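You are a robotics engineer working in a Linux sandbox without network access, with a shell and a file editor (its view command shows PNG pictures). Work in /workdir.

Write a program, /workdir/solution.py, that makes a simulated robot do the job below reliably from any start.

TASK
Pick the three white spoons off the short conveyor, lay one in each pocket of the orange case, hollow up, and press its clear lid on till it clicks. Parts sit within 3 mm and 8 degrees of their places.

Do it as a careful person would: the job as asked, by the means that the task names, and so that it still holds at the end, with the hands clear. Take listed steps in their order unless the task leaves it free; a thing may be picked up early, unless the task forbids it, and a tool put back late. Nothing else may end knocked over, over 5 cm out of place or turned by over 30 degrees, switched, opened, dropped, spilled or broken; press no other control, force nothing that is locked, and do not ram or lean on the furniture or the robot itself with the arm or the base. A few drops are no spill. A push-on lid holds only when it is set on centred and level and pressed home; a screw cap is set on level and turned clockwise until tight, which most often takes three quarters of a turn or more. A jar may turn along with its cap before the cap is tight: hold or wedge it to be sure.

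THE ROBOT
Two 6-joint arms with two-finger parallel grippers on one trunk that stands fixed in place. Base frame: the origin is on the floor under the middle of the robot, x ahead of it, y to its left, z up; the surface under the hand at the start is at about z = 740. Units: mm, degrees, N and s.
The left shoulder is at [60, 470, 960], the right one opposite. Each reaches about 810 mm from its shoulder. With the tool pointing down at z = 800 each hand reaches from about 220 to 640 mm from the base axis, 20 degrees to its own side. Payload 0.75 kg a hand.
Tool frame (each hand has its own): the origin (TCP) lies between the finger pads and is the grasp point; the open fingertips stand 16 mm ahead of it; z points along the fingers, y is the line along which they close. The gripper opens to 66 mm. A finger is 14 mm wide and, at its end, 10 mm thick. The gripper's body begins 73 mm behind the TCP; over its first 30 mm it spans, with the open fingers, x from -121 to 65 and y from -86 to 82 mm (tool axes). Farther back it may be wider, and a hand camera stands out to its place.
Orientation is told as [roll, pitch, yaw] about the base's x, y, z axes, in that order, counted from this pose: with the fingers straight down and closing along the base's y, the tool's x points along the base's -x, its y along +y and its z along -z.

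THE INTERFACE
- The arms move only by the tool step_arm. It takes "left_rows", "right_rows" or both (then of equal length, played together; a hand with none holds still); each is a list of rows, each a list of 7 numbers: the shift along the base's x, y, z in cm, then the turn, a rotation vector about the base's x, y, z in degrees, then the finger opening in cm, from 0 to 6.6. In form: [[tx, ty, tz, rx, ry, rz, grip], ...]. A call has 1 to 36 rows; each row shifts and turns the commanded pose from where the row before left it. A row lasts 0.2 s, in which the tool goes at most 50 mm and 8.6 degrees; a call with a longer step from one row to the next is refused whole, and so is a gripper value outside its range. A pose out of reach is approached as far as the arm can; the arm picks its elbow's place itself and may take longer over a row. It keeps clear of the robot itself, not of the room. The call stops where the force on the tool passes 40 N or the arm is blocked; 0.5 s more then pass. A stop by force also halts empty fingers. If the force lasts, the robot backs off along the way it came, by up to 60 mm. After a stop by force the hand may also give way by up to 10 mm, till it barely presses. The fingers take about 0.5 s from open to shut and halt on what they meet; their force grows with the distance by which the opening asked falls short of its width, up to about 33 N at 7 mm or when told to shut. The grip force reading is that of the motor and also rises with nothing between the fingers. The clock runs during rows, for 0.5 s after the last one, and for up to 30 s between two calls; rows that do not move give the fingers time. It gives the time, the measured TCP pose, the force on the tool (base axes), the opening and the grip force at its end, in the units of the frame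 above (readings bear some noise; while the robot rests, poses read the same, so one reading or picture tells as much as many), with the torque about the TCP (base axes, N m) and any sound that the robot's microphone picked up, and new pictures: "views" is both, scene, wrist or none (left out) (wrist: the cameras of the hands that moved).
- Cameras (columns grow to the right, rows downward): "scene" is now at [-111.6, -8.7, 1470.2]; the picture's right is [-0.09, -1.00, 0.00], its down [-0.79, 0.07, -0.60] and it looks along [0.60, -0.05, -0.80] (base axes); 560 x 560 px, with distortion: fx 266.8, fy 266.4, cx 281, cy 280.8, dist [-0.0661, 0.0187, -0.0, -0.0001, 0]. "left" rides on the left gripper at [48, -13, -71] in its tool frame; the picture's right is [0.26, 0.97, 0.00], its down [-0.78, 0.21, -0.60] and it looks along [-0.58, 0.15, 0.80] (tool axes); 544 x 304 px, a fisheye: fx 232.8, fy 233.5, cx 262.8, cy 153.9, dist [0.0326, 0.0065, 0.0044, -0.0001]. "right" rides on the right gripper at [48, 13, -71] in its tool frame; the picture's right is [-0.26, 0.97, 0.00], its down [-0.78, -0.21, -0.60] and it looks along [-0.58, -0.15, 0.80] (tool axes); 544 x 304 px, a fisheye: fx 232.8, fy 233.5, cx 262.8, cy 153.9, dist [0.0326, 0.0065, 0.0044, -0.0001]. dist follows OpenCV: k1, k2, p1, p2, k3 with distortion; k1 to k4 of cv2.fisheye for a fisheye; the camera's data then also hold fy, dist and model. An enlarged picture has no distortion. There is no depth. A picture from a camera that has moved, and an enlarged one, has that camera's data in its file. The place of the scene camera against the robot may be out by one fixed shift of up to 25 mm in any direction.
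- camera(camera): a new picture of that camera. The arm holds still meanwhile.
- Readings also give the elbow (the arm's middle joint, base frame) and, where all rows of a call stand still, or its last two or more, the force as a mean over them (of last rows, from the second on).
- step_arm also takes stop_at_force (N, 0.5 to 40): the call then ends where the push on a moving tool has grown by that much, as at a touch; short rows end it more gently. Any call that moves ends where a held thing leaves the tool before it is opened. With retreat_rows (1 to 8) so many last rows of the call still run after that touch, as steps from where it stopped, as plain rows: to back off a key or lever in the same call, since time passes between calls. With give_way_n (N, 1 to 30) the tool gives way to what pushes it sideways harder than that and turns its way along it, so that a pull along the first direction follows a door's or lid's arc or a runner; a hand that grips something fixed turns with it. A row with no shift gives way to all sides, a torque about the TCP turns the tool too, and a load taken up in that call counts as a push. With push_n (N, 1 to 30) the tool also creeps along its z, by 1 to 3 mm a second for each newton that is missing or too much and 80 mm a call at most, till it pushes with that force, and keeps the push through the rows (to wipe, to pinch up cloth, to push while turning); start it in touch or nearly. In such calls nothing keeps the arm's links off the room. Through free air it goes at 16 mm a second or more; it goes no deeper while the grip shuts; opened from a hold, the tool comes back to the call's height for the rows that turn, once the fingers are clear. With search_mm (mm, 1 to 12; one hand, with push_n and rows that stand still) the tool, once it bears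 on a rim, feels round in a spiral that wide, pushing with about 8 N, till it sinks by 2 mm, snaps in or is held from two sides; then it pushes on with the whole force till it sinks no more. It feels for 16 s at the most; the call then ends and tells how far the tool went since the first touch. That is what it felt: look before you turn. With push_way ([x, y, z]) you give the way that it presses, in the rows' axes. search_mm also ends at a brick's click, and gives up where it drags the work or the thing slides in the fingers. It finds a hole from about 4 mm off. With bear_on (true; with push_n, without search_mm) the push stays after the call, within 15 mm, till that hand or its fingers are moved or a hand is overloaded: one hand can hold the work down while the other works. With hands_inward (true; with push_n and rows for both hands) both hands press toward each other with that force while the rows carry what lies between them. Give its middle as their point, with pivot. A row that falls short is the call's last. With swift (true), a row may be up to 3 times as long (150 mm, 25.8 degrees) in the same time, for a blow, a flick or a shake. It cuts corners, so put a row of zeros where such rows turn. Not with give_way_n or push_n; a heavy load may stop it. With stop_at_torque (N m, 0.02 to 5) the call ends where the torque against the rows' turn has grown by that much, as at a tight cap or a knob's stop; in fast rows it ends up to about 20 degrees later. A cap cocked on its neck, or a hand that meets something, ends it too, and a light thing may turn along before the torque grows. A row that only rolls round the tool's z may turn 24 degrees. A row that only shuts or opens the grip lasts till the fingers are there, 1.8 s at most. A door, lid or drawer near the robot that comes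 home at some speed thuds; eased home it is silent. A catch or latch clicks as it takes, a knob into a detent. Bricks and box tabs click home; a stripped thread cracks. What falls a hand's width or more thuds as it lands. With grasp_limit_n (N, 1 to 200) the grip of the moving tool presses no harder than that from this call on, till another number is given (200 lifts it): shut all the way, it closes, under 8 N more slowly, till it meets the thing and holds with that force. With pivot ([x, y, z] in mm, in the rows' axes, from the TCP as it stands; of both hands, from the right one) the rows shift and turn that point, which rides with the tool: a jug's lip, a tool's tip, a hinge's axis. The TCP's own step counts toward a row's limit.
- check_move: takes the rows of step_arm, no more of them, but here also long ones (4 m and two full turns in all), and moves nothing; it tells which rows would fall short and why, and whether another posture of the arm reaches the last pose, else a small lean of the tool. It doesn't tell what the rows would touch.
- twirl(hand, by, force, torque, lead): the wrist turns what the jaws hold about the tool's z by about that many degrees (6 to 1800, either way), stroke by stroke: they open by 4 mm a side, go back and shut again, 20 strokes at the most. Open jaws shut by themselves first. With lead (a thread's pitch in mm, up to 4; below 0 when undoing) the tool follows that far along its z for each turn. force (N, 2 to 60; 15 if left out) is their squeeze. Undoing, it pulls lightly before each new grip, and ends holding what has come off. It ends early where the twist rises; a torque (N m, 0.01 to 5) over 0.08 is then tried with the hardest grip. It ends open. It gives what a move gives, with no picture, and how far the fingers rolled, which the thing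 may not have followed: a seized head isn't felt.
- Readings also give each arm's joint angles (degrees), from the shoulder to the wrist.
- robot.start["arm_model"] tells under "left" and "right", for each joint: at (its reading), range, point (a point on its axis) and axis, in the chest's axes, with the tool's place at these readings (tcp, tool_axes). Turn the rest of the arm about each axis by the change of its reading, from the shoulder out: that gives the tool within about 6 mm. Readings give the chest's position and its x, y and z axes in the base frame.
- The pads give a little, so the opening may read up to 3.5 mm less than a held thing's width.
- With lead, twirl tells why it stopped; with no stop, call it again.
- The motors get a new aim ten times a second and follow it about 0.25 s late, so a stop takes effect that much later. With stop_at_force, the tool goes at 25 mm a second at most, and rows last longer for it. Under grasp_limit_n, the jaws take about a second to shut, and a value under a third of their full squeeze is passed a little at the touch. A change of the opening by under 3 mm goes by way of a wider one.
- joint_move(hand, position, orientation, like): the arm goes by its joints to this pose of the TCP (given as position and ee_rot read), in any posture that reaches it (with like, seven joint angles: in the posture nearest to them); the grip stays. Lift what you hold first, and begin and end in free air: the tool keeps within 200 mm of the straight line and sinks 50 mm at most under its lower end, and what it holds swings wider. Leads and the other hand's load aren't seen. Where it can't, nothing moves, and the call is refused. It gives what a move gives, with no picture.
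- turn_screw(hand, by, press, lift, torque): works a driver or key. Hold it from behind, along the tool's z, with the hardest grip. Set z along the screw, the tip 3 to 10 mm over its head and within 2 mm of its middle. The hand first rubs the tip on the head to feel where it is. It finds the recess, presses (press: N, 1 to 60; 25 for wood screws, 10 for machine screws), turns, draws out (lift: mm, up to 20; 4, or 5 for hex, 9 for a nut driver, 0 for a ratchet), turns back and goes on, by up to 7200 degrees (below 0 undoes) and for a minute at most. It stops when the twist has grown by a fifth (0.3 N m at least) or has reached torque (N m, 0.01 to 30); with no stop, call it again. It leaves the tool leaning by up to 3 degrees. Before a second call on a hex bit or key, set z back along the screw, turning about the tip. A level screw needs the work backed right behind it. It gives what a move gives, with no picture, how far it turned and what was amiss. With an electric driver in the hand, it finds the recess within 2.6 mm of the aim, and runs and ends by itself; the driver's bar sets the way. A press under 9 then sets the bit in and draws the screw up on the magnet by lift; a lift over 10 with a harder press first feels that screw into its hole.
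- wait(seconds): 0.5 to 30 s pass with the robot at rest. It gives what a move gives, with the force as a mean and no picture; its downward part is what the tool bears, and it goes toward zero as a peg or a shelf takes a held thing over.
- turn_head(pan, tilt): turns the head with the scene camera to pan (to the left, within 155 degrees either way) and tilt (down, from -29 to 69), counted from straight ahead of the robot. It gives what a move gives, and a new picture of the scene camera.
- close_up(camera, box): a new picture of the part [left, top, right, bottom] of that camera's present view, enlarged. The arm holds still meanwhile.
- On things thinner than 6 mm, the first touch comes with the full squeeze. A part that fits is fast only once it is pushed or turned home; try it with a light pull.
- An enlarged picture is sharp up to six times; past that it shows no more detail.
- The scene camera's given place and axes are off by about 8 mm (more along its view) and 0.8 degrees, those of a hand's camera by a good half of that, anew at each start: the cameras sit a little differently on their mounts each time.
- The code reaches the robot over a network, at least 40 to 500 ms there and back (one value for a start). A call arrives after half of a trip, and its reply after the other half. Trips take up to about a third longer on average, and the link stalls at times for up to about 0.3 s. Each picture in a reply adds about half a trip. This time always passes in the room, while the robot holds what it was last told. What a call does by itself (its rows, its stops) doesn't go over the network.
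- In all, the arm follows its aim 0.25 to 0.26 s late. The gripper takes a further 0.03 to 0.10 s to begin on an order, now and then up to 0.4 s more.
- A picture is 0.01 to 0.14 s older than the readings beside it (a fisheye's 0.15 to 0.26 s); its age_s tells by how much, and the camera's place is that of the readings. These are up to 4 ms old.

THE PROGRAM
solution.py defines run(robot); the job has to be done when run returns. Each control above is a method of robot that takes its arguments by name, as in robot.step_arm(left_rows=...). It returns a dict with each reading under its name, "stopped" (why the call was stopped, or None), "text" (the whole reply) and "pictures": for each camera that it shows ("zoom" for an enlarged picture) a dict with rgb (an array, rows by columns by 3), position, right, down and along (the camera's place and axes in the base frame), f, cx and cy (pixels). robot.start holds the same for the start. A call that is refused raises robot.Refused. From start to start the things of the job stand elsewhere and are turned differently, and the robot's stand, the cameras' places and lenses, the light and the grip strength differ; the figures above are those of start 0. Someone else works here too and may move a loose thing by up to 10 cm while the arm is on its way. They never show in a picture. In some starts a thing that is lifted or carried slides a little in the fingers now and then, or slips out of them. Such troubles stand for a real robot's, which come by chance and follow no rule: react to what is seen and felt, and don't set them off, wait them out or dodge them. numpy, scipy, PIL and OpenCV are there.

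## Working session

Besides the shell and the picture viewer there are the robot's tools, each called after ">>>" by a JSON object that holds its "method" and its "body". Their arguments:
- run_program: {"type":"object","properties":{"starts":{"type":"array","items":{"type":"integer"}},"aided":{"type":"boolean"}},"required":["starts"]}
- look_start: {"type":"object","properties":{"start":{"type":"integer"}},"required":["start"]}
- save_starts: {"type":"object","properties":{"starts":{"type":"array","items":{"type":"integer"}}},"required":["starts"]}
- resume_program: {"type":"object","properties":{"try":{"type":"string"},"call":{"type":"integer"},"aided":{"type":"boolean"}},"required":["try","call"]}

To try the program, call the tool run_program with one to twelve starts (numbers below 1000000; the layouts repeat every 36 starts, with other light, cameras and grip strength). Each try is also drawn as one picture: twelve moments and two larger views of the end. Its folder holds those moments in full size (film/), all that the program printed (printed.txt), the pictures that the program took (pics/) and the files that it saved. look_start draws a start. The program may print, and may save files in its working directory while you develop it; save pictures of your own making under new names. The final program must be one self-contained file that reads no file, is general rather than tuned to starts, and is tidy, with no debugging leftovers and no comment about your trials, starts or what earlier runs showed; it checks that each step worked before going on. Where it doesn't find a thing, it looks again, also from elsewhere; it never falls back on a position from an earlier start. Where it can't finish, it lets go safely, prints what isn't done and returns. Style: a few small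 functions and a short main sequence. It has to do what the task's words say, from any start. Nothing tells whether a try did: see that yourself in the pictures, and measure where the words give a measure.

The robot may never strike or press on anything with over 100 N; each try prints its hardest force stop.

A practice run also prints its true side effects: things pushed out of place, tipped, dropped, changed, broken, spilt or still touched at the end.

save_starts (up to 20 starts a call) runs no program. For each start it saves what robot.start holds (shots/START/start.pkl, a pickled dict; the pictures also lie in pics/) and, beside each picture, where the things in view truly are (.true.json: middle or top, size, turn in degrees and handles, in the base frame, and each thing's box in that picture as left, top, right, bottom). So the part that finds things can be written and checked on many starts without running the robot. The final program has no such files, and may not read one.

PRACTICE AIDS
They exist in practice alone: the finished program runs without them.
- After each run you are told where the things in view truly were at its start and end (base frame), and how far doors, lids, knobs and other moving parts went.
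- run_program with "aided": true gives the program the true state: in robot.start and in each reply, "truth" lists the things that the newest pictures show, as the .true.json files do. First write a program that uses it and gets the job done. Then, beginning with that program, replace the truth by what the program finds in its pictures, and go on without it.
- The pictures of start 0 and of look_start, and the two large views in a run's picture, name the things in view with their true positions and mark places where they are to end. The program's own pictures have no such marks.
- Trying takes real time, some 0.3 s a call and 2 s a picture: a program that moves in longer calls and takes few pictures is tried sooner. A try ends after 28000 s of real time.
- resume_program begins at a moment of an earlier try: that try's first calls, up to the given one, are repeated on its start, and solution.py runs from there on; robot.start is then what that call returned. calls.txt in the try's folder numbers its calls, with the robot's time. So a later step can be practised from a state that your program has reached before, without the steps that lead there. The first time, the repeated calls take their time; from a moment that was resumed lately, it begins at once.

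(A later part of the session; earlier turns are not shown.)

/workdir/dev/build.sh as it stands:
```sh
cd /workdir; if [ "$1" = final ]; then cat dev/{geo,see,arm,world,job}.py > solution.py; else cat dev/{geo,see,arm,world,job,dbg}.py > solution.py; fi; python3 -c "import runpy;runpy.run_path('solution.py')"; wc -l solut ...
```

```bash
cd /workdir; cat dev/job.py; cat dev/dbg.py
```

```text
# ---------------------------------------------------------------- choosing what to move, with which hand, to where

def pinches(point, depth, leans, rolls=(0,)):
    """Tool poses that pinch a thing across at a point, the pads' lowest corner `depth` below it, and their costs."""
    poses, costs = [], []
    for lean, yaw, roll in product(leans, (0, 180), rolls):
        corner = np.copysign(7, lean)
        poses.append(frame(point, (roll, 0, 0)) @ turned(z=yaw) @ frame((corner * np.cos(np.radians(2 * lean)), 0, -depth))
                     @ turned(y=180 + lean) @ frame((corner, 0, -16)))
        costs.append(((lean - 5) / 35) ** 2 + (roll / 3) ** 2)
    return np.array(poses), np.array(costs)


Part = namedtuple("Part", "name shape opening width squeeze footprint carry_height doubt play grasps grasp_costs")
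A_SPOON = Part("spoon", SPOON, 44, 33, 9, (42, 32), TRAVEL, TILTED, (4, 1, 3, 3, 6, 3),
               *pinches((3.3, 0, 7.6), 5.2, range(-30, 41, 10), (0, -4, 4)))
THE_LID = Part("lid", HANDLE, 34, 16, 200, (108, 58), 900, LOOSE, (4, .5, 4, .1, .1, .3),
               *pinches((0, 0, 27), 9, range(-30, 31, 10)))
A_RAKE = Part("fingertips", None, 12, 0, 0, None, TRAVEL, None, None, *pinches((0, 0, 0), -2.6, range(-40, 41, 10)))


def effort(place, part, poses, ground):
    """How awkward it is to hold the part there, by arm, pose and grasp."""
    tools = np.array(poses)[:, None] @ part.grasps
    return np.array([strain(arm, tools, ground, part.opening, part.carry_height) for arm in place.arms]) + part.grasp_costs / 2


def free_spots(place, part, ground):
    """Places between the arms where the part would lie on bare belt or table."""
    xs, ys = (np.linspace(-half, half, half // 6 + 1) for half in part.footprint)
    choices = product(place.belt[0, 3] + np.arange(-200, 30, 12), range(-200, 201, 15), range(0, 360, 15))
    spots = np.array([frame((x, y, 0), (0, 0, yaw)) for x, y, yaw in choices])
    heights = ground(apply(spots, list(product(xs, ys, [0]))))
    spots[:, 2, 3] = heights[:, 0]
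    spots = spots[(heights == TABLE).all(1) | (heights == BELT).all(1)]
    return np.random.default_rng(0).permutation(spots)[:500]


def plan(place, part, sources, goals):
    """The easiest arm, source, grasp and goal. In place of a goal's number comes a free spot if no grasp suits both."""
    def carrying(ends):
        changes = np.array(sources)[:, None] - ends
        return (norm(changes[..., 0], axis=-1) / 10 + norm(changes[..., 3], axis=-1) / 1500)[..., None]

    ground = place.relief(place.lid if part is THE_LID else None)
    at_source, at_goal = effort(place, part, sources, ground)[:, :, None], effort(place, part, goals, ground)[:, None]
    total, spots = at_source + at_goal + carrying(goals), []
    if total.min() > 2.5 and len(spots := free_spots(place, part, ground)):
        at_spot = effort(place, part, spots, ground)
        onward = (at_spot[:, :, None] + at_goal).min((0, 2, 3))
        total = np.concatenate([total, at_source + (at_spot + onward[:, None] + 1.5)[:, None] + carrying(spots)], 2)
    variety = np.random.default_rng(place.setbacks).random((2, 1, 1, len(part.grasps))) * min(place.setbacks, 2) * .7
    arm, source, goal, grasp = easiest(total + variety, part)
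    return place.arms[arm], sources[source], part.grasps[grasp], goal if goal < len(goals) else spots[goal - len(goals)]


def easiest(costs, part):
    if not np.isfinite(costs.min()):
        raise Setback(f"no hand reaches the {part.name} and its place")
    return np.unravel_index(costs.argmin(), costs.shape)


def plan_push(place, spoon):
    """The arm, its pose behind the spoon and the shortest clear push to where the spoon is easy to pinch."""
    outline, starts, shifts = apply(spoon, np.concatenate(SPOON.solids) * (1.1, 1.2, 0)), [], []
    for bearing, length in product(range(0, 360, 15), range(25, 101, 15)):
        middle = frame(spoon[:3, 3], (0, 0, bearing))
        starts.append(middle @ frame((apply(inv(middle), outline)[:, 0].min() - 10, 0, 0)))
        shifts.append(middle[:3, 0] * length)
    moves, ground = np.array([frame(shift) for shift in shifts]), place.relief(spoon)
    swept = ground(outline + (np.linspace(.1, 1, 10)[:, None, None] * shifts)[:, :, None])
    costs = (20 * (abs(swept - spoon[2, 3]) > 4).mean((0, 2)) + norm(shifts, axis=1) / 60
             + effort(place, A_SPOON, moves @ spoon, ground).min((0, 2)))
    rakes = effort(place, A_RAKE, starts, ground) + effort(place, A_RAKE, moves @ starts, ground)
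    arm, push, rake = easiest(rakes + costs[:, None], A_SPOON)
    return place.arms[arm], inv(spoon) @ starts[push] @ A_RAKE.grasps[rake], shifts[push] * (1 + 8 / norm(shifts[push]))


# ---------------------------------------------------------------- handling

def spot(picture, shape, expected, doubt):
    """The thing's pose, if it lies near where it is expected."""
    seen = locate(picture, shape, expected[:3, 3], 30, doubt, yaw_of(expected) + np.arange(-20, 21, 10), .42)
    if seen is None:
        raise Setback("a thing is no longer where it was")
    return lying(seen, seen[2, 3])


def confirm(picture, shape, expected, doubt, least=.3):
    """The thing's exact pose, if it lies where it is expected."""
    seen, score = best_of(fit(picture, shape, expected, doubt, reaches) for reaches in (FAR, NEAR))
    if score < least:
        raise Setback("a thing does not look as expected")
    return seen


def line_up(arm, grasp, case):
    """How the load sits in the fingers and where the case is, from one picture."""
    picture = arm.look()
    held = confirm(picture._replace(pose=arm.mount), arm.load.shape, inv(grasp), arm.load.play, .2)
    return inv(held), confirm(picture.without(arm.load.shape, arm.pose @ held, 8), CASE, case, FLAT)


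def lower(arm, tool):
    arm.settle(tool, within=1.1, tries=5)
    if gap(tool, arm.pose)[2] > 4.5:
        arm.move(raised(arm.pose, 35))
        raise Setback("something holds the fingers up")


def pick_up(place, arm, part, pose, grasp):
    arm.opening = part.opening
    arm.travel(overlook(pose @ grasp))
    place.failures.append(pose)
    pose = spot(place.view(arm, pose), part.shape, pose, part.doubt)
    arm.move(raised(pose @ grasp, 20))
    pose = confirm(place.view(arm, pose), part.shape, pose, part.doubt)
    lower(arm, lying(pose, pose[2, 3]) @ grasp)
    arm.grip(0, grasp_limit_n=part.squeeze)
    arm.load, arm.taken_from = part, arm.pose
    if abs(arm.width - part.width) > 4:
        let_go(arm)
        raise Setback(f"the fingers missed the {part.name}")
    place.failures.pop()
    if part is THE_LID and place.overhang(pose) > -15:
        arm.taken_from = frame((-20 - place.overhang(pose), 0, 0)) @ arm.pose
        arm.move(raised(arm.pose, 4))
        arm.move(raised(arm.taken_from, 4), stride=6)


def let_go(arm):
    opening, arm.load = arm.load.opening, None
    arm.grip(opening)
    arm.move(raised(arm.pose, 35))


def set_down(arm, tool):
    arm.travel(hovering(tool, arm.load.carry_height), arm.load.carry_height)
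    try:
        arm.move(raised(tool, 14))
        arm.settle(raised(tool, 2), within=1.5, tries=2)
    finally:
        let_go(arm)


def put_back(place):
    """Return to where it was taken from whatever a hand still holds."""
    for arm in place.arms:
        if arm.load and arm.width > arm.load.width / 2:
            set_down(arm, arm.taken_from)
        arm.load = None


def lay_in(place, arm, grasp, pocket):
    """Lay the held spoon in a pocket and check that it has gone down into it."""
    arm.travel(overlook(place.case @ pocket @ grasp))
    grasp, case = line_up(arm, grasp, place.case)
    arm.move(raised(case @ pocket @ grasp, 25))
    grasp, case = line_up(arm, grasp, case)
    goal = case @ pocket @ frame((.8, 0, 0)) @ grasp
    arm.settle(raised(goal, 11), within=(.8, .8, 1.8, .7, .7, .8))
    arm.settle(raised(goal, 2.5), within=(1.2, 1.2, 2, 2, 2, 2), tries=3)
    let_go(arm)
    picture = arm.look()
    goal = confirm(picture, CASE, case, FLAT) @ pocket
    miss = gap(np.eye(4), inv(goal) @ confirm(picture, SPOON, goal, TILTED))
    if norm(miss[:2]) > 2.2 or (abs(miss[2:]) > (2.5, 5, 3.8, 5)).any():
        raise Setback("the spoon has not gone down into its pocket")


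def hook_on(arm, case, tool, corner):
    """Lower one corner of the lid past the case's corner, draw the lid against it, and level it."""
    def at(offset, height, tilt):
        return case @ frame((*offset * corner, height), np.array([-3.2 * corner[1], 1.6 * corner[0], 0]) * tilt) @ tool

    arm.settle(at(3.5, 15, 1), within=(1, 1, 1.8, .7, .7, .6))
    arm.settle(at(3.5, 7, 1), within=1.5, tries=3)
    for goal in (at(-3, 6.5, 1), at(-4, 6.5, 1), at(-5, -1, 0)):
        arm.move(goal, stride=2)


def press(arm):
    """Press harder and harder until the lid clicks, and ease off again; tell whether it clicked."""
    start = arm.pose
    aims = [start, *(arm.pressing(start, force) for force in range(9, 31, 3))]
    for step in zip(aims, aims[1:]):
        arm.follow(step)
        if clicked := "snap" in str(arm.reply.get("heard")):
            break
    arm.follow([step[1], arm.pressing(start, 3)])
    return clicked


def press_on(place, arm, grasp, seat):
    """Set the held lid on the case, by one corner after another until it sinks onto its seat, and press it home."""
    case = place.case
    for corner in np.array([(1, 1), (-1, -1), (-1, 1), (1, -1)]) * np.sign(case[0, 1]):
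        arm.travel(overlook(case @ seat @ grasp, THE_LID.carry_height), THE_LID.carry_height)
        grasp, case = line_up(arm, grasp, case)
        arm.move(raised(case @ seat @ grasp, 62))
        grasp, case = line_up(arm, grasp, case)
        hook_on(arm, case, seat @ grasp, corner)
        if gap(case @ seat @ grasp, arm.pose)[2] < 5.5 and press(arm):
            return let_go(arm)
    raise Setback("the lid does not click")


def rake(arm, tool, shift):
    """Lower the fingertips behind an edge and draw them along."""
    arm.move(raised(tool, 15))
    lower(arm, tool)
    arm.move(frame(shift) @ tool, stride=3)
    arm.move(frame(shift * -4 / norm(shift) + (0, 0, 20)) @ arm.pose)


def draw_case_out(place):
    """Slide the case from under the conveyor's rail, so that the lid can be set on it."""
    channel = frame((30 * np.sign(place.case[0, 0]), 1.4, POCKET_FLOOR), (0, 0, 90))
    arm, _, grasp = easiest(effort(place, A_RAKE, [place.case @ channel], place.relief()), A_RAKE)
    arm, tool = place.arms[arm], channel @ A_RAKE.grasps[grasp]
    arm.opening = 0
    arm.travel(overlook(place.case @ tool))
    case = confirm(place.view(arm, place.case), CASE, place.case, FLAT)
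    rake(arm, case @ tool, case[:3, 1] * -np.sign(case[0, 1]) * (14 + (place.overhang(case) + RAIL_GAP + 4) / 1.3))


def push_spoon(place, spoon):
    """Push a spoon that is hard to pinch where it lies to a better place."""
    place.failures.append(spoon)
    arm, tool, shift = plan_push(place, spoon)
    arm.opening = A_RAKE.opening
    arm.travel(overlook(spoon @ tool))
    with suppress(Setback):
        spoon = spot(place.view(arm, spoon), SPOON, spoon, TILTED)
    rake(arm, spoon @ tool, shift)


def bring(place, part, sources, goals, deliver):
    """Take one part to one of its places in the case and return that goal's number, or take it part of the way."""
    arm, source, grasp, goal = plan(place, part, sources, place.case @ goals)
    pick_up(place, arm, part, source, grasp)
    if np.ndim(goal):
        return set_down(arm, goal @ grasp)
    deliver(place, arm, grasp, goals[goal])
    return goal


def fill_a_pocket(place):
    """Lay a loose spoon in an empty pocket, first of all one that lies astray on the case; or bring one nearer to it."""
    ground, empty = place.relief(), [k for k in range(3) if k not in place.filled]
    astray = [pose for pose in place.spoons if place.on_case(pose)]
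    easy = [pose for pose in place.spoons
            if effort(place, A_SPOON, [pose], ground).min() < (1.6, 9, 0)[place.failures_at(pose) % 3]]
    if not astray and not easy:
        return push_spoon(place, place.spoons[0])
    goal = bring(place, A_SPOON, astray or easy, POCKETS[empty], lay_in)
    if goal is not None:
        place.filled.add(empty[goal])


# ---------------------------------------------------------------- the job

def advance(place):
    """Look at the table and take the next step; tell whether the job is done."""
    put_back(place)
    if not place.calibrated:
        calibrate(place)
    place.survey()
    if place.lacks_something():
        place.search()
    if place.lacks_something():
        raise Setback("the case, the lid or a white spoon is not to be seen")
    if place.closed and norm(gap(place.case, place.lid)[:2]) < 8:
        return True
    place.closed = False
    if place.overhang(place.case) > -RAIL_GAP:
        draw_case_out(place)
    elif len(place.filled) < 3:
        fill_a_pocket(place)
    else:
        place.closed = bring(place, THE_LID, [place.lid], SEATS, press_on) is not None
    return False


def run(robot):
    place = Workplace(robot)
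    for _ in range(40):
        try:
            if advance(place):
                print("Done: the three white spoons are in the case and its lid has clicked on.")
                return
            place.setbacks = 0
        except (Setback, robot.Refused) as setback:
            print("Starting the step again:", setback)
            place.setbacks += 1
            if place.setbacks == 6:
                break
    with suppress(Setback, robot.Refused):
        put_back(place)
        for arm in place.arms:
            arm.park()
    print(f"Not done: {len(place.filled)} of 3 spoons are in their pockets, and the lid is not pressed on.")

import pickle,time as _time,functools,builtins
_OUT=[]
def print(*a):
    line=' '.join(map(str,a)); _OUT.append(line)
    if line.startswith(('Done','Not done')): builtins.print(line[:8],sum(l.startswith('Starting') for l in _OUT),'setbacks')
LOG=[]; np.set_printoptions(suppress=True,precision=1,linewidth=200); TRUTH={}; SHOTS=[]
class Spy:
    def __init__(s,r): s._r=r; s.start=r.start; s.Refused=r.Refused; LOG.append(('start',{},r.start))
    def __getattr__(s,k):
        f=getattr(s._r,k)
        def g(**kw):
            r=f(**kw); LOG.append((k,kw,r))
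            if r.get('stopped') or r.get('heard'): print('  #',len(LOG)-1,r.get('time_s'),(r.get('stopped') or '')[:90],r.get('heard') or '')
            return r
        return g
def _tp(name,near=None):
    ts=[t for t in LOG[-1][2].get('truth',[]) if t['name']==name]
    if not ts: return None
    t=min(ts,key=lambda t:norm(np.subtract(t['centre'],near))) if near is not None else ts[0]
    return t
def _f(T): return f"({T[0,3]:.1f} {T[1,3]:.1f} {T[2,3]:.1f} y{yaw_of(T):.1f} r{np.degrees(np.arcsin(T[2,1])):.1f} p{np.degrees(np.arcsin(T[2,0])):.1f})"
def _t(t): return '' if t is None else f"true {t['centre']} y{t['yaw']} t{t['tilt']}"
def _name(sh): return 'long spoon' if sh is SPOON else 'case lid' if sh is HANDLE else 'spoon case'
def _wrap(name,after=None,before=None):
    f=globals()[name]
    def g(*a,**k):
        if before: before(*a,**k)
        r=f(*a,**k)
        if after: after(r,*a,**k)
        return r
    globals()[name]=g
_last=[None]; _fits=[]
_wrap('fit',lambda r,*a,**k:(_last.__setitem__(0,r),_fits.append(r)))
def _seen(r,p,sh,ex,*a):
    _last[0]=next((f for f in _fits[::-1] if (f[0][:3,3]==r[:3,3]).all()),_last[0])
    if KEEP: SHOTS.append((len(LOG)-1,p,sh,r))
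    if p.pose[2,3]<500: print(f'    {len(LOG)-1} held {_name(sh)}',gap(ex,r),f'{_last[0][1]:.2f}',_t(_tp(_name(sh),LOG[-1][2]['pictures']['zoom']['position'])))
    else: print(f'    {len(LOG)-1} {_name(sh)}',_f(r),'d',gap(ex,r)[[0,1,2,5]],f'{_last[0][1]:.2f}',_t(_tp(_name(sh),r[:3,3])))
KEEP=False
def _watch(name):
    f=globals()[name]
    def g(p,sh,ex,*a):
        try: r=f(p,sh,ex,*a)
        except Setback:
            print(f'    {len(LOG)-1} FAILED',name,_name(sh),'expected',_f(ex),'last',_f(_fits[-1][0]),f'{_fits[-1][1]:.2f}',_t(_tp(_name(sh),ex[:3,3])))
            if KEEP: SHOTS.append((len(LOG)-1,p,sh,_fits[-1][0]))
            raise
        _seen(r,p,sh,ex); return r
    globals()[name]=g
_watch('spot'); _watch('confirm')
def _now(): return next(r['time_s'] for _,_,r in LOG[::-1] if 'time_s' in r)
_sv=Workplace.survey
def _survey(s):
    _sv(s); print('survey',len(LOG)-1,_now(),'case',s.case is not None and _f(s.case),'lid',s.lid is not None and _f(s.lid),[tuple(T[:3,3].round().astype(int).tolist()) for T in s.spoons],s.filled)
Workplace.survey=_survey
_wrap('plan',lambda r,place,part,*a:print(f"plan {len(LOG)-1} {part.name} {r[0].name} from {_f(r[1])} lean {np.degrees(np.arcsin(r[2][2,0])):.0f} roll {np.degrees(np.arcsin(r[2][2,1])):.0f} to {_f(r[3]) if np.ndim(r[3]) else r[3]}"))
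_wrap('rake',lambda r,arm,tool,shift:print('    slid',len(LOG)-1,arm.name,_f(tool),shift))
_wrap('calibrate',lambda r,place:print('calibrated',len(LOG)-1,[a.offsets for a in place.arms],[gap(a.given_mount,a.mount) for a in place.arms]))
_wrap('pick_up',lambda r,place,arm,*a:print('    gripped',len(LOG)-1,arm.width,arm.reply[arm.name+'_gripper_force']))
_stl=Arm.settle
def _settle0(a,g,*b,**k):
    n=len(LOG); _stl(a,g,*b,**k); print('      settle',len(LOG)-1,len(LOG)-n,gap(g,a.pose),a.reply[a.name+'_ft_force'])
Arm.settle=_settle0
def _rel():
    c,l=_tp('spoon case'),_tp('case lid')
    if c and l: return _t(c)+' lid '+str(np.subtract(l['centre'],c['centre']))+f" {(l['yaw']-c['yaw']+90)%180-90} t{l['tilt']}"
_wrap('hook_on',lambda r,arm,case,tool,corner:print('    hooked',len(LOG)-1,corner,gap(case@tool,arm.pose),arm.reply[arm.name+'_ft_force'],_rel()))
_wrap('press',lambda r,arm:print('    pressed',len(LOG)-1,r,[(LOG[-k][2][arm.name+'_ft_force']) for k in(3,2)],arm.reply[arm.name+'_ft_force'],_rel()))
_run=run
def run(robot):
    robot=Spy(robot)
    try: _run(robot)
    finally:
        if not KEEP: pickle.dump(LOG,open('log.pkl','wb')); open('dbg.txt','w').write('\n'.join(_OUT)+'\n')
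```

```bash
cd /workdir; bash dev/build.sh; ls runs | tail -12; ls runs/024_start36; cat dev/rel.py; cat dev/rp.py; cat dev/sh.py; cat dev/lg.py; cat dev/mv.py; df -h /workdir | tail -1
```

```text
1037 solution.py
023_start45
023_start47
023_start52
023_start66
024_start36
024_start38
024_start39
024_start44
024_start45
024_start47
024_start52
024_start66
calls.txt
film
film.png
log.pkl
pics
printed.txt
solution.py
"""spoons relative to their pockets over a run: rel.py RUN [from]"""
import pickle,sys,numpy as np
L=pickle.load(open(f'/workdir/runs/{sys.argv[1]}/log.pkl','rb')); last=None
for i,(k,kw,r) in enumerate(L):
    tr=r.get('truth',[]); c=[t for t in tr if t['name']=='spoon case']
    if not c or i<int(sys.argv[2] if len(sys.argv)>2 else 0): continue
    c=c[0]; a=np.radians(c['yaw']); R=np.array([[np.cos(a),np.sin(a)],[-np.sin(a),np.cos(a)]]); o=[]
    for t in tr:
        if t['name']=='long spoon' and t['centre'][2]<764:
            d=R@np.subtract(t['centre'],c['centre'])[:2]
            if abs(d[1])<15: k_=round(d[0]/60); o.append((k_,f"{k_}: side {d[0]-60*k_:+.1f} along {d[1]:+.1f} z{t['centre'][2]:.0f} y{(t['yaw']-c['yaw']-90+180)%360-180:.0f} t{t['tilt']}"))
    s=f"{c['centre']} {c['yaw']} t{c['tilt']} | "+' | '.join(x for _,x in sorted(o))
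    if s!=last and o: print(i,s)
    last=s
"""python3 rp.py RUN : replay with the solution that ran, cache the shots and the poses"""
import sys,pickle,os,io,contextlib
sys.path.insert(0,'/workdir/dev')
run_=sys.argv[1]; d=f'/workdir/runs/{run_}'
exec(open(d+'/solution.py').read())
class Replay:
    class Refused(Exception): pass
    def __init__(s,L): s.L=L; s.i=0; s.start=L[0][2]
    def __getattr__(s,k):
        def g(**kw):
            s.i+=1; assert s.L[s.i][0]==k,(s.i,k,s.L[s.i][0]); return s.L[s.i][2]
        return g
KEEP=True
L=pickle.load(open(d+'/log.pkl','rb'))[:int(sys.argv[2]) if len(sys.argv)>2 else None]; ARMS={}; POSES={}; GOAL=[None]
_wrap_look=Arm.look
def _look(a):
    p=_wrap_look(a); ARMS[len(LOG)-1]=dict(name=a.name,pose=a.pose,mount=a.mount,width=a.width,pic=tuple(p),truth=LOG[-1][2].get('truth',[]),joints=a.joints); return p
Arm.look=_look
_rd=Arm.read
def _read(a,r):
    _rd(a,r); POSES[len(LOG)-1]=dict(name=a.name,pose=a.pose,width=a.width,force=r[a.name+'_ft_force'],goal=GOAL[0],opening=a.opening,truth=r.get('truth',[]),joints=a.joints,reading=a.reading,offsets=a.offsets)
Arm.read=_read
_st=Arm.settle
def _settle(a,g,*b,**k):
    GOAL[0]=g
    try: return _st(a,g,*b,**k)
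    finally: GOAL[0]=None
Arm.settle=_settle
try:
    with contextlib.redirect_stdout(io.StringIO()): run(Replay(L))
except (AssertionError,IndexError) as e: print('stopped',e)
for n,p,sh,T in SHOTS: ARMS[n].setdefault('fits',[]).append(('spoon' if sh is SPOON else 'handle' if sh is HANDLE else 'case', p.pose[2,3]<500, T))
pickle.dump(ARMS,open(d+'/shots.pkl','wb')); pickle.dump(POSES,open(d+'/poses.pkl','wb'))
exec(open('/workdir/dev/t1.py').read().split("if __name__")[0]+open('/workdir/dev/world.py').read()+open('/workdir/dev/job.py').read())
SH=dict(spoon=SPOON,handle=HANDLE,case=CASE)
def shots(run): return pickle.load(open(f'/workdir/runs/{run}/shots.pkl','rb'))
def pic(s): return Picture(*s['pic'])
def fits(s): return [(SH[k],s['pose']@T if held else T) for k,held,T in s.get('fits',[])]
def label(im,t): cv2.putText(im,str(t),(5,40),0,1.3,(0,255,255),2); return im
if __name__=='__main__':
    S=shots(sys.argv[1]); ns=list(map(int,sys.argv[2:]))
    mont([label(draw(pic(S[n]),fits(S[n]),1),n) for n in ns],min(len(ns),4 if len(ns)>6 else 3),480 if len(ns)>6 else 620,'/workdir/pics/m.png')
import pickle,sys
L=pickle.load(open(f'/workdir/runs/{sys.argv[1]}/log.pkl','rb'))
import numpy as np
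for a,b in zip(sys.argv[2::2],sys.argv[3::2]):
  for i in range(int(a),min(len(L),int(b))):
    k,kw,r=L[i]; h='left' if 'left_rows' in kw else 'right'
    if k!='step_arm': print(i,k,kw.get('camera')); continue
    tr=r.get('truth',[]); p=np.array(r[h+'_position'])
    near=[t for t in tr if 'yaw' in t and (np.linalg.norm(t['centre'][:2]-p[:2])<45 or t['name']=='spoon case')]
    print(i,h[0],len(kw[h+'_rows']),(np.sum(kw[h+'_rows'],0)[:3]*10).round(1),r[h+'_position'],r[h+'_ft_force'],'w',r[h+'_gripper_width'],r['stopped'] or '',r.get('heard') or '',*[f"{t['name'][-4:]}{[int(v) for v in t['centre']]} {t['yaw']:.0f} t{t['tilt']}" for t in near])
"""where things moved: python3 mv.py RUN [name]"""
import pickle,sys,numpy as np
L=pickle.load(open(f'/workdir/runs/{sys.argv[1]}/log.pkl','rb')); seen={}
for i,(k,kw,r) in enumerate(L):
    for t in r.get('truth',[]):
        if 'yaw' not in t or (len(sys.argv)>2 and sys.argv[2] not in t['name']): continue
        key=(t['name'],*t['centre'])
        if not any(k[0]==key[0] and np.linalg.norm(np.subtract(k[1:],key[1:]))<2 for k in seen):
            h='left' if 'left_rows' in kw else 'right'
            print(i,k,t['name'],t['centre'],t['yaw'],t['tilt'],h,r.get(h+'_position'))
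        seen[key]=i
/dev/vda        252G  6.6G   75G   9% /
```

>>> {"method": "run_program", "body": {"starts": [38,39,42,54,59,69,70,57], "aided": true}}

```text
start 38: the program ran to its end; ended at 515 s after 201 calls; force stops 0; side effects: none; picture: runs/025_start38/film.png
truly, at the start (base frame, mm): spoon case middle [394.0, 132.0, 750.0], turned -78.0 degrees; long spoon middle [505.0, 223.0, 814.0], turned 130.0 degrees; long spoon middle [536.0, -11.0, 814.0], turned -14.0 degrees; long spoon middle [542.0, -92.0, 814.0], turned -66.0 degrees; case lid middle [403.0, -107.0, 757.0], turned -90.0 degrees; long scorched spoon middle [555.0, 95.0, 814.0], turned 38.0 degrees
truly, at the end (base frame, mm): spoon case middle [388.0, 136.0, 750.0], turned -77.0 degrees; long spoon middle [376.0, 195.0, 758.0], turned 13.0 degrees; long spoon middle [389.0, 135.0, 758.0], turned 13.0 degrees; long spoon middle [402.0, 78.0, 758.0], turned 11.0 degrees; case lid middle [388.0, 136.0, 771.0], turned -77.0 degrees; long scorched spoon middle [550.0, -200.0, 814.0], turned -160.0 degrees; door lever middle [722.0, 662.0, 1021.0], turned to -0.0 degrees (shut 0.0, open 40.0)
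truly, parts that move: door lever turns from 0 (shut) to 40 (open) degrees: -0 at the start, -0 to -0 on the way, -0 at the end
Done: th 2 setbacks

start 39: the program ran to its end; ended at 262 s after 114 calls; force stops 0; side effects: none; picture: runs/025_start39/film.png
truly, at the start (base frame, mm): spoon case middle [386.0, 166.0, 750.0], turned -91.0 degrees; long spoon middle [532.0, 363.0, 814.0], turned -51.0 degrees; long spoon middle [544.0, 109.0, 814.0], turned -83.0 degrees; long spoon middle [554.0, 24.0, 814.0], turned 162.0 degrees; case lid middle [373.0, -141.0, 757.0], turned 90.0 degrees; long scorched spoon middle [555.0, 195.0, 814.0], turned 38.0 degrees; long scorched spoon middle [550.0, -100.0, 814.0], turned -160.0 degrees
truly, at the end (base frame, mm): spoon case middle [386.0, 166.0, 750.0], turned -91.0 degrees; long spoon middle [532.0, 363.0, 814.0], turned -51.0 degrees; long spoon middle [385.0, 106.0, 758.0], turned -2.0 degrees; long spoon middle [386.0, 165.0, 758.0], turned -2.0 degrees; case lid middle [373.0, -141.0, 757.0], turned 90.0 degrees; long scorched spoon middle [555.0, 195.0, 814.0], turned 38.0 degrees
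Not done 6 setbacks

start 42: the program ran to its end; ended at 281 s after 116 calls; force stops 0; side effects: none; picture: runs/025_start42/film.png
truly, at the start (base frame, mm): spoon case middle [344.0, 207.0, 750.0], turned 103.0 degrees; long spoon middle [479.0, 258.0, 814.0], turned -159.0 degrees; long spoon middle [485.0, 2.0, 814.0], turned 157.0 degrees; long spoon middle [506.0, -109.0, 814.0], turned -11.0 degrees; case lid middle [356.0, -82.0, 757.0], turned -103.0 degrees; long scorched spoon middle [505.0, 95.0, 814.0], turned 38.0 degrees; long scorched spoon middle [500.0, -200.0, 814.0], turned -160.0 degrees
truly, at the end (base frame, mm): spoon case middle [344.0, 207.0, 750.0], turned 103.0 degrees; long spoon middle [479.0, 258.0, 814.0], turned -159.0 degrees; long spoon middle [357.0, 147.0, 758.0], turned -167.0 degrees; long spoon middle [345.0, 206.0, 758.0], turned -168.0 degrees; case lid middle [356.0, -82.0, 757.0], turned -103.0 degrees; door lever middle [672.0, 661.0, 1021.0], turned to -0.0 degrees (shut 0.0, open 40.0); long scorched spoon middle [500.0, -200.0, 814.0], turned -160.0 degrees
truly, parts that move: door lever turns from 0 (shut) to 40 (open) degrees: -0 at the start, -0 to -0 on the way, -0 at the end
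Not done 6 setbacks

start 54: the program ran to its end; ended at 791 s after 285 calls; force stops 0; side effects: none; picture: runs/025_start54/film.png
truly, at the start (base frame, mm): spoon case middle [401.0, 23.0, 750.0], turned -79.0 degrees; long spoon middle [541.0, 143.0, 814.0], turned 172.0 degrees; long spoon middle [545.0, -42.0, 814.0], turned -72.0 degrees; long spoon middle [556.0, -132.0, 814.0], turned 149.0 degrees; case lid middle [371.0, -226.0, 757.0], turned -92.0 degrees; long scorched spoon middle [550.0, -250.0, 814.0], turned -160.0 degrees; long scorched spoon middle [555.0, 45.0, 814.0], turned 38.0 degrees
truly, at the end (base frame, mm): spoon case middle [397.0, 22.0, 750.0], turned -81.0 degrees; long spoon middle [542.0, 139.0, 814.0], turned 178.0 degrees; long spoon middle [398.0, 20.0, 758.0], turned 9.0 degrees; long spoon middle [408.0, -37.0, 758.0], turned 9.0 degrees; case lid middle [371.0, -226.0, 757.0], turned -92.0 degrees; long scorched spoon middle [550.0, -250.0, 814.0], turned -160.0 degrees; door lever middle [722.0, 612.0, 1021.0], turned to -0.0 degrees (shut 0.0, open 40.0)
truly, parts that move: door lever turns from 0 (shut) to 40 (open) degrees: -0 at the start, -0 to -0 on the way, -0 at the end
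Not done 11 setbacks

start 59: the program ran to its end; ended at 476 s after 227 calls; force stops 0; side effects: none; picture: runs/025_start59/film.png
truly, at the start (base frame, mm): spoon case middle [349.0, 217.0, 750.0], turned -90.0 degrees; long spoon middle [497.0, 314.0, 814.0], turned -8.0 degrees; long spoon middle [545.0, 82.0, 814.0], turned 34.0 degrees; long spoon middle [501.0, -10.0, 814.0], turned 25.0 degrees; case lid middle [338.0, -45.0, 757.0], turned -113.0 degrees; long scorched spoon middle [500.0, -100.0, 814.0], turned -160.0 degrees; long scorched spoon middle [505.0, 195.0, 814.0], turned 38.0 degrees
truly, at the end (base frame, mm): spoon case middle [344.0, 221.0, 750.0], turned -90.0 degrees; long spoon middle [344.0, 282.0, 758.0], turned 0.0 degrees; long spoon middle [346.0, 221.0, 758.0], turned 0.0 degrees; long spoon middle [346.0, 162.0, 758.0], turned 1.0 degrees; case lid middle [344.0, 221.0, 771.0], turned -90.0 degrees; long scorched spoon middle [505.0, 195.0, 814.0], turned 38.0 degrees; door lever middle [672.0, 761.0, 1021.0], turned to -0.0 degrees (shut 0.0, open 40.0)
truly, parts that move: door lever turns from 0 (shut) to 40 (open) degrees: -0 at the start, -0 to -0 on the way, -0 at the end
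Done: th 2 setbacks

start 69: the program ran to its end; ended at 417 s after 180 calls; force stops 0; side effects: none; picture: runs/025_start69/film.png
truly, at the start (base frame, mm): spoon case middle [391.0, 120.0, 750.0], turned -69.0 degrees; long spoon middle [539.0, 163.0, 814.0], turned -44.0 degrees; long spoon middle [552.0, -125.0, 814.0], turned 161.0 degrees; long spoon middle [545.0, -208.0, 814.0], turned -24.0 degrees; case lid middle [422.0, -170.0, 757.0], turned -62.0 degrees; long scorched spoon middle [550.0, -300.0, 814.0], turned -160.0 degrees; long scorched spoon middle [555.0, -5.0, 814.0], turned 38.0 degrees
truly, at the end (base frame, mm): spoon case middle [381.0, 114.0, 750.0], turned -73.0 degrees; long spoon middle [539.0, 163.0, 814.0], turned -44.0 degrees; long spoon middle [364.0, 170.0, 758.0], turned 17.0 degrees; long spoon middle [399.0, 57.0, 758.0], turned 17.0 degrees; case lid middle [422.0, -170.0, 757.0], turned -62.0 degrees; long scorched spoon middle [550.0, -300.0, 814.0], turned -160.0 degrees; door lever middle [722.0, 561.0, 1021.0], turned to -0.0 degrees (shut 0.0, open 40.0)
truly, parts that move: door lever turns from 0 (shut) to 40 (open) degrees: -0 at the start, -0 to -0 on the way, -0 at the end
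Not done 7 setbacks

start 70: the program ran to its end; ended at 464 s after 190 calls; force stops 0; side effects: none; picture: runs/025_start70/film.png
truly, at the start (base frame, mm): spoon case middle [369.0, 144.0, 750.0], turned -91.0 degrees; long spoon middle [531.0, 287.0, 814.0], turned -91.0 degrees; long spoon middle [570.0, 54.0, 814.0], turned -20.0 degrees; long spoon middle [540.0, -67.0, 814.0], turned -60.0 degrees; case lid middle [371.0, -94.0, 757.0], turned 99.0 degrees; long scorched spoon middle [555.0, 145.0, 814.0], turned 38.0 degrees; long scorched spoon middle [550.0, -150.0, 814.0], turned -160.0 degrees
truly, at the end (base frame, mm): spoon case middle [364.0, 151.0, 750.0], turned -91.0 degrees; long spoon middle [367.0, 209.0, 758.0], turned -2.0 degrees; long spoon middle [364.0, 91.0, 758.0], turned -2.0 degrees; long spoon middle [366.0, 150.0, 758.0], turned -1.0 degrees; case lid middle [364.0, 151.0, 771.0], turned 89.0 degrees; door lever middle [722.0, 711.0, 1021.0], turned to -0.0 degrees (shut 0.0, open 40.0)
truly, parts that move: door lever turns from 0 (shut) to 40 (open) degrees: -0 at the start, -0 to -0 on the way, -0 at the end
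Done: th 2 setbacks

start 57: the program ran to its end; ended at 214 s after 99 calls; force stops 0; side effects: none; picture: runs/025_start57/film.png
truly, at the start (base frame, mm): spoon case middle [411.0, 73.0, 750.0], turned -92.0 degrees; long spoon middle [542.0, 193.0, 814.0], turned 46.0 degrees; long spoon middle [547.0, -66.0, 814.0], turned 95.0 degrees; long spoon middle [542.0, -167.0, 814.0], turned 49.0 degrees; case lid middle [394.0, -161.0, 757.0], turned -82.0 degrees; long scorched spoon middle [550.0, -250.0, 814.0], turned -160.0 degrees; long scorched spoon middle [555.0, 45.0, 814.0], turned 38.0 degrees
truly, at the end (base frame, mm): spoon case middle [411.0, 73.0, 750.0], turned -92.0 degrees; long spoon middle [412.0, 72.0, 758.0], turned -2.0 degrees; long spoon middle [547.0, -66.0, 814.0], turned 95.0 degrees; long spoon middle [409.0, 11.0, 758.0], turned -1.0 degrees; case lid middle [394.0, -161.0, 757.0], turned -82.0 degrees; long scorched spoon middle [550.0, -250.0, 814.0], turned -160.0 degrees; door lever middle [722.0, 611.0, 1021.0], turned to -0.0 degrees (shut 0.0, open 40.0)
truly, parts that move: door lever turns from 0 (shut) to 40 (open) degrees: -0 at the start, -0 to -0 on the way, -0 at the end
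Not done 6 setbacks
```

```bash
cd /workdir; for s in 39 42 57 69; do echo "== $s"; grep -v "settle\|held\|spoon case (\|long spoon (" runs/025_start$s/dbg.txt | cut -c1-220; done
```

```text
== 39
calibrated 36 [array([-1.4, -0.3, -0. ,  5.1, -0.2, -1.2]), array([-0.5, -0.2,  0.1,  0.2,  1.6, -1.9])] [array([ 1.5, -2.1, -0. , -0.4,  0.5,  0. ]), array([ 0.1, -0.4, 10.5,  0.2,  0.3,  0.5])]
survey 38 89.4 case (386.8 162.9 740.0 y-91.6 r0.0 p0.0) lid (373.9 -139.3 740.0 y90.0 r-0.0 p-0.0) [(541, 106, 810), (551, 23, 810), (530, 356, 810)] set()
plan 38 spoon left from (541.5 106.0 809.9 y-85.0 r0.0 p0.0) lean 20 roll 0 to 2
    gripped 45 33.0 8.6
survey 62 141.8 case (386.9 162.9 740.0 y-91.6 r0.0 p0.1) lid (373.9 -139.3 740.0 y90.1 r-0.0 p-0.0) [(551, 23, 810), (530, 356, 810)] {2}
plan 62 spoon left from (550.8 23.2 810.0 y163.1 r0.0 p0.0) lean 30 roll 0 to (520.4 130.0 810.0 y180.0 r0.0 p0.0)
    gripped 69 33.0 8.0
survey 79 182.3 case (386.9 162.9 740.0 y-91.6 r0.0 p0.1) lid (373.9 -139.3 740.0 y90.1 r-0.0 p-0.0) [(517, 132, 810), (530, 356, 810)] {2}
plan 79 spoon left from (517.2 132.0 809.9 y-178.9 r0.0 p-0.0) lean -0 roll 0 to 1
    gripped 87 32.9 7.7
survey 104 233.3 case (387.0 162.9 740.0 y-91.6 r0.1 p0.1) lid (373.9 -139.3 740.0 y90.2 r-0.0 p-0.0) [(530, 356, 810)] {1, 2}
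Starting the step again: no hand reaches the spoon and its place
survey 106 233.3 case (387.0 162.9 740.0 y-91.6 r0.2 p0.1) lid (373.9 -139.3 740.0 y90.1 r-0.0 p-0.0) [(530, 356, 810)] {1, 2}
Starting the step again: no hand reaches the spoon and its place
survey 108 233.3 case (387.0 162.9 740.0 y-91.7 r0.2 p0.1) lid (373.9 -139.3 740.0 y90.1 r-0.0 p-0.0) [(530, 356, 810)] {1, 2}
Starting the step again: no hand reaches the spoon and its place
survey 110 233.3 case (387.0 162.9 740.0 y-91.6 r0.1 p0.1) lid (373.9 -139.3 740.0 y90.3 r-0.0 p-0.0) [(530, 356, 810)] {1, 2}
Starting the step again: no hand reaches the spoon and its place
survey 112 233.3 case (387.0 162.9 740.0 y-91.6 r0.1 p0.1) lid (373.9 -139.3 740.0 y90.1 r-0.0 p-0.0) [(530, 356, 810)] {1, 2}
Starting the step again: no hand reaches the spoon and its place
survey 114 233.3 case (387.0 162.9 740.1 y-91.6 r0.2 p0.1) lid (373.9 -139.3 740.0 y90.0 r-0.0 p-0.0) [(530, 356, 810)] {1, 2}
Starting the step again: no hand reaches the spoon and its place
Not done: 2 of 3 spoons are in their pockets, and the lid is not pressed on.
== 42
calibrated 35 [array([ 1.1, -0.1,  0.1, -3.8,  0.5, -1.5]), array([-0.2, -0.2, -0.2,  0.4,  1.4, -2.7])] [array([-1.4,  1.6, -3.9, -0.1,  0.5, -0.2]), array([-8.6, -4.5,  5.3, -0.2,  0.4,  0.1])]
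survey 37 96.8 case (342.4 207.5 740.0 y102.1 r-0.1 p-0.1) lid (351.2 -77.9 740.0 y76.6 r-0.0 p-0.0) [(475, 256, 810), (498, -106, 810), (479, 4, 810)] set()
plan 37 spoon left from (478.5 3.7 810.0 y156.8 r0.0 p0.0) lean 20 roll 0 to 0
    gripped 46 32.8 8.0
survey 61 151.0 case (342.3 207.4 740.0 y102.1 r-0.1 p-0.0) lid (351.2 -77.9 740.0 y76.6 r-0.0 p-0.0) [(498, -106, 810), (475, 256, 810)] {0}
plan 61 spoon right from (498.4 -106.3 809.9 y-11.1 r0.0 p0.0) lean -0 roll 0 to (286.7 40.0 740.0 y-90.0 r0.0 p0.0)
    gripped 69 32.9 8.8
survey 80 198.7 case (342.3 207.4 740.0 y102.1 r-0.1 p-0.0) lid (351.2 -77.9 740.0 y76.6 r-0.0 p-0.0) [(285, 41, 740), (475, 256, 810)] {0}
plan 80 spoon left from (285.0 41.5 740.0 y-86.3 r0.0 p0.0) lean -0 roll 0 to 0
    gripped 89 32.9 8.3
survey 106 251.9 case (342.4 207.4 740.1 y102.1 r-0.1 p-0.0) lid (351.2 -77.9 740.0 y76.7 r-0.0 p-0.0) [(475, 256, 810)] {0, 1}
Starting the step again: no hand reaches the spoon and its place
survey 108 251.9 case (342.4 207.5 740.1 y102.1 r-0.1 p-0.0) lid (351.2 -77.9 740.0 y76.4 r-0.0 p-0.0) [(475, 256, 810)] {0, 1}
Starting the step again: no hand reaches the spoon and its place
survey 110 251.9 case (342.4 207.4 740.1 y102.1 r-0.1 p-0.0) lid (351.2 -77.9 740.0 y76.4 r-0.0 p-0.0) [(475, 256, 810)] {0, 1}
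Starting the step again: no hand reaches the spoon and its place
survey 112 251.9 case (342.4 207.5 740.1 y102.1 r-0.1 p-0.0) lid (351.2 -77.9 740.0 y76.7 r-0.0 p-0.0) [(475, 256, 810)] {0, 1}
Starting the step again: no hand reaches the spoon and its place
survey 114 251.9 case (342.4 207.4 740.1 y102.1 r-0.1 p-0.0) lid (351.2 -77.9 740.0 y76.7 r-0.0 p-0.0) [(475, 256, 810)] {0, 1}
Starting the step again: no hand reaches the spoon and its place
survey 116 251.9 case (342.4 207.5 740.1 y102.1 r-0.1 p-0.0) lid (351.2 -77.9 740.0 y76.7 r-0.0 p-0.0) [(475, 256, 810)] {0, 1}
Starting the step again: no hand reaches the spoon and its place
Not done: 2 of 3 spoons are in their pockets, and the lid is not pressed on.
== 57
calibrated 35 [array([ 0.3, -0.1,  0.1, -0.3,  1.6,  2.5]), array([-0.2,  0.1,  0.1,  0.3,  2. , -0.7])] [array([-3.5, -0.2, -0.7, -0.2,  0.4, -0.3]), array([-1.5, -3.7,  3.3,  0.4,  0.2, -0.3])]
survey 37 90.1 case (404.7 71.9 740.1 y-91.4 r0.1 p-0.0) lid (388.2 -157.2 740.0 y98.3 r-0.0 p-0.0) [(531, 189, 810), (530, -162, 810), (535, -64, 810)] set()
plan 37 spoon left from (531.2 189.1 809.9 y46.3 r0.0 p0.0) lean 10 roll 0 to 1
    gripped 45 32.9 8.0
survey 62 140.6 case (404.8 71.9 740.1 y-91.4 r0.1 p-0.0) lid (388.2 -157.2 740.0 y98.3 r-0.0 p-0.0) [(530, -162, 810), (535, -64, 810)] {1}
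plan 62 spoon right from (530.0 -161.9 809.9 y48.8 r0.0 p0.0) lean -10 roll 0 to 1
    gripped 69 33.2 7.5
survey 89 184.3 case (404.8 72.0 740.1 y-91.4 r0.1 p-0.0) lid (388.2 -157.2 740.0 y98.5 r-0.0 p-0.0) [(535, -64, 810)] {1, 2}
Starting the step again: no hand reaches the spoon and its place
survey 91 184.3 case (404.8 72.0 740.1 y-91.4 r0.1 p-0.0) lid (388.2 -157.2 740.0 y98.4 r-0.0 p-0.0) [(535, -64, 810)] {1, 2}
Starting the step again: no hand reaches the spoon and its place
survey 93 184.3 case (404.8 72.0 740.1 y-91.4 r0.1 p-0.0) lid (388.2 -157.2 740.0 y98.3 r-0.0 p-0.0) [(535, -64, 810)] {1, 2}
Starting the step again: no hand reaches the spoon and its place
survey 95 184.3 case (404.8 72.0 740.1 y-91.4 r0.1 p-0.0) lid (388.2 -157.2 740.0 y98.2 r-0.0 p-0.0) [(535, -64, 810)] {1, 2}
Starting the step again: no hand reaches the spoon and its place
survey 97 184.3 case (404.8 72.0 740.1 y-91.4 r0.1 p-0.0) lid (388.2 -157.2 740.0 y98.3 r-0.0 p-0.0) [(535, -64, 810)] {1, 2}
Starting the step again: no hand reaches the spoon and its place
survey 99 184.3 case (404.8 72.0 740.1 y-91.4 r0.1 p-0.0) lid (388.2 -157.1 740.0 y98.5 r-0.0 p-0.0) [(535, -64, 810)] {1, 2}
Starting the step again: no hand reaches the spoon and its place
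Not done: 2 of 3 spoons are in their pockets, and the lid is not pressed on.
== 69
calibrated 39 [array([-0.2, -0.3,  0.1,  1.3, -1.4,  0.9]), array([ 0.4,  0. ,  0.1, -2.4,  0. ,  0.8])] [array([-0.4, -1.5,  8.8, -0.1, -0. ,  0.9]), array([ 4.4,  0.7, -4.1,  0.3, -0.1, -0.1])]
survey 41 103.4 case (394.7 115.3 740.0 y-69.6 r-0.1 p-0.0) lid (422.2 -171.1 739.9 y117.8 r-0.0 p-0.0) [(541, 156, 810), (542, -210, 810), (550, -128, 810)] set()
    slid 51 left (404.3 85.2 773.2 y20.2 r-0.0 p9.9) [-20.9  -7.7   0. ]
survey 55 140.3 case (384.4 109.3 740.1 y-73.8 r-0.0 p-0.0) lid (422.1 -171.0 739.9 y118.0 r-0.0 p-0.0) [(541, 156, 810), (542, -210, 810), (550, -128, 810)] set()
plan 55 spoon right from (542.2 -209.8 809.9 y-25.0 r0.0 p0.0) lean 20 roll 0 to 2
    gripped 63 33.1 7.6
survey 79 187.3 case (384.5 109.3 740.1 y-73.8 r0.0 p-0.0) lid (422.1 -171.0 739.9 y118.0 r-0.0 p-0.0) [(541, 156, 810), (550, -128, 810)] {2}
plan 79 spoon right from (550.3 -128.4 809.9 y160.8 r0.0 p0.0) lean 10 roll 0 to (353.9 -35.0 740.0 y180.0 r0.0 p0.0)
    gripped 90 33.0 8.0
survey 102 236.3 case (384.5 109.3 740.1 y-73.8 r0.0 p-0.0) lid (422.2 -171.1 739.9 y117.8 r-0.0 p-0.0) [(541, 156, 810), (353, -32, 740)] {2}
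plan 102 spoon left from (353.4 -32.2 740.0 y-179.4 r0.0 p-0.0) lean 10 roll 0 to 0
    107 FAILED confirm long spoon expected (351.8 -36.4 740.1 y-179.5 r0.0 p-0.0) last (351.8 -35.1 740.1 y-179.7 r0.2 p0.0) -0.00 true [423.0, -37.0, 744.0] y-179.0 t0
Starting the step again: a thing does not look as expected
survey 112 264.4 case (384.5 109.3 740.1 y-73.8 r-0.0 p-0.0) lid (422.2 -171.1 739.9 y117.8 r-0.0 p-0.0) [(425, -40, 740), (541, 156, 810)] {2}
    slid 120 right (374.7 -43.0 759.9 y0.2 r0.0 p10.0) [33.  0.  0.]
survey 125 300.3 case (384.5 109.3 740.1 y-73.8 r-0.0 p-0.0) lid (422.2 -171.1 739.9 y117.9 r-0.0 p-0.0) [(445, -40, 740), (541, 156, 810)] {2}
plan 125 spoon right from (445.2 -40.0 740.0 y-179.9 r0.0 p-0.0) lean -10 roll 0 to (353.9 -35.0 740.0 y180.0 r0.0 p0.0)
    gripped 131 32.9 8.6
survey 142 338.3 case (384.5 109.3 740.1 y-73.8 r0.0 p-0.0) lid (422.1 -171.1 739.9 y117.9 r-0.0 p-0.0) [(352, -34, 740), (541, 156, 810)] {2}
plan 142 spoon left from (352.2 -34.1 739.9 y179.6 r0.0 p0.0) lean 10 roll 0 to 0
    gripped 153 32.8 8.6
survey 170 391.6 case (384.5 109.3 740.1 y-73.8 r0.0 p-0.0) lid (422.2 -171.0 739.9 y117.8 r-0.0 p-0.0) [(541, 156, 810)] {0, 2}
Starting the step again: no hand reaches the spoon and its place
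survey 172 391.6 case (384.5 109.3 740.1 y-73.8 r0.0 p-0.0) lid (422.1 -171.1 739.9 y117.8 r-0.0 p-0.0) [(541, 156, 810)] {0, 2}
Starting the step again: no hand reaches the spoon and its place
survey 174 391.6 case (384.5 109.3 740.1 y-73.8 r0.0 p-0.0) lid (422.1 -171.0 739.9 y117.8 r-0.0 p-0.0) [(541, 156, 810)] {0, 2}
Starting the step again: no hand reaches the spoon and its place
survey 176 391.6 case (384.5 109.3 740.1 y-73.8 r0.0 p-0.0) lid (422.1 -171.0 739.9 y117.9 r-0.0 p-0.0) [(541, 156, 810)] {0, 2}
Starting the step again: no hand reaches the spoon and its place
survey 178 391.6 case (384.5 109.3 740.1 y-73.8 r0.0 p-0.0) lid (422.1 -171.1 739.9 y117.9 r-0.0 p-0.0) [(541, 156, 810)] {0, 2}
Starting the step again: no hand reaches the spoon and its place
survey 180 391.6 case (384.5 109.3 740.1 y-73.8 r0.0 p-0.0) lid (422.1 -171.0 739.9 y117.8 r-0.0 p-0.0) [(541, 156, 810)] {0, 2}
Starting the step again: no hand reaches the spoon and its place
Not done: 2 of 3 spoons are in their pockets, and the lid is not pressed on.
```

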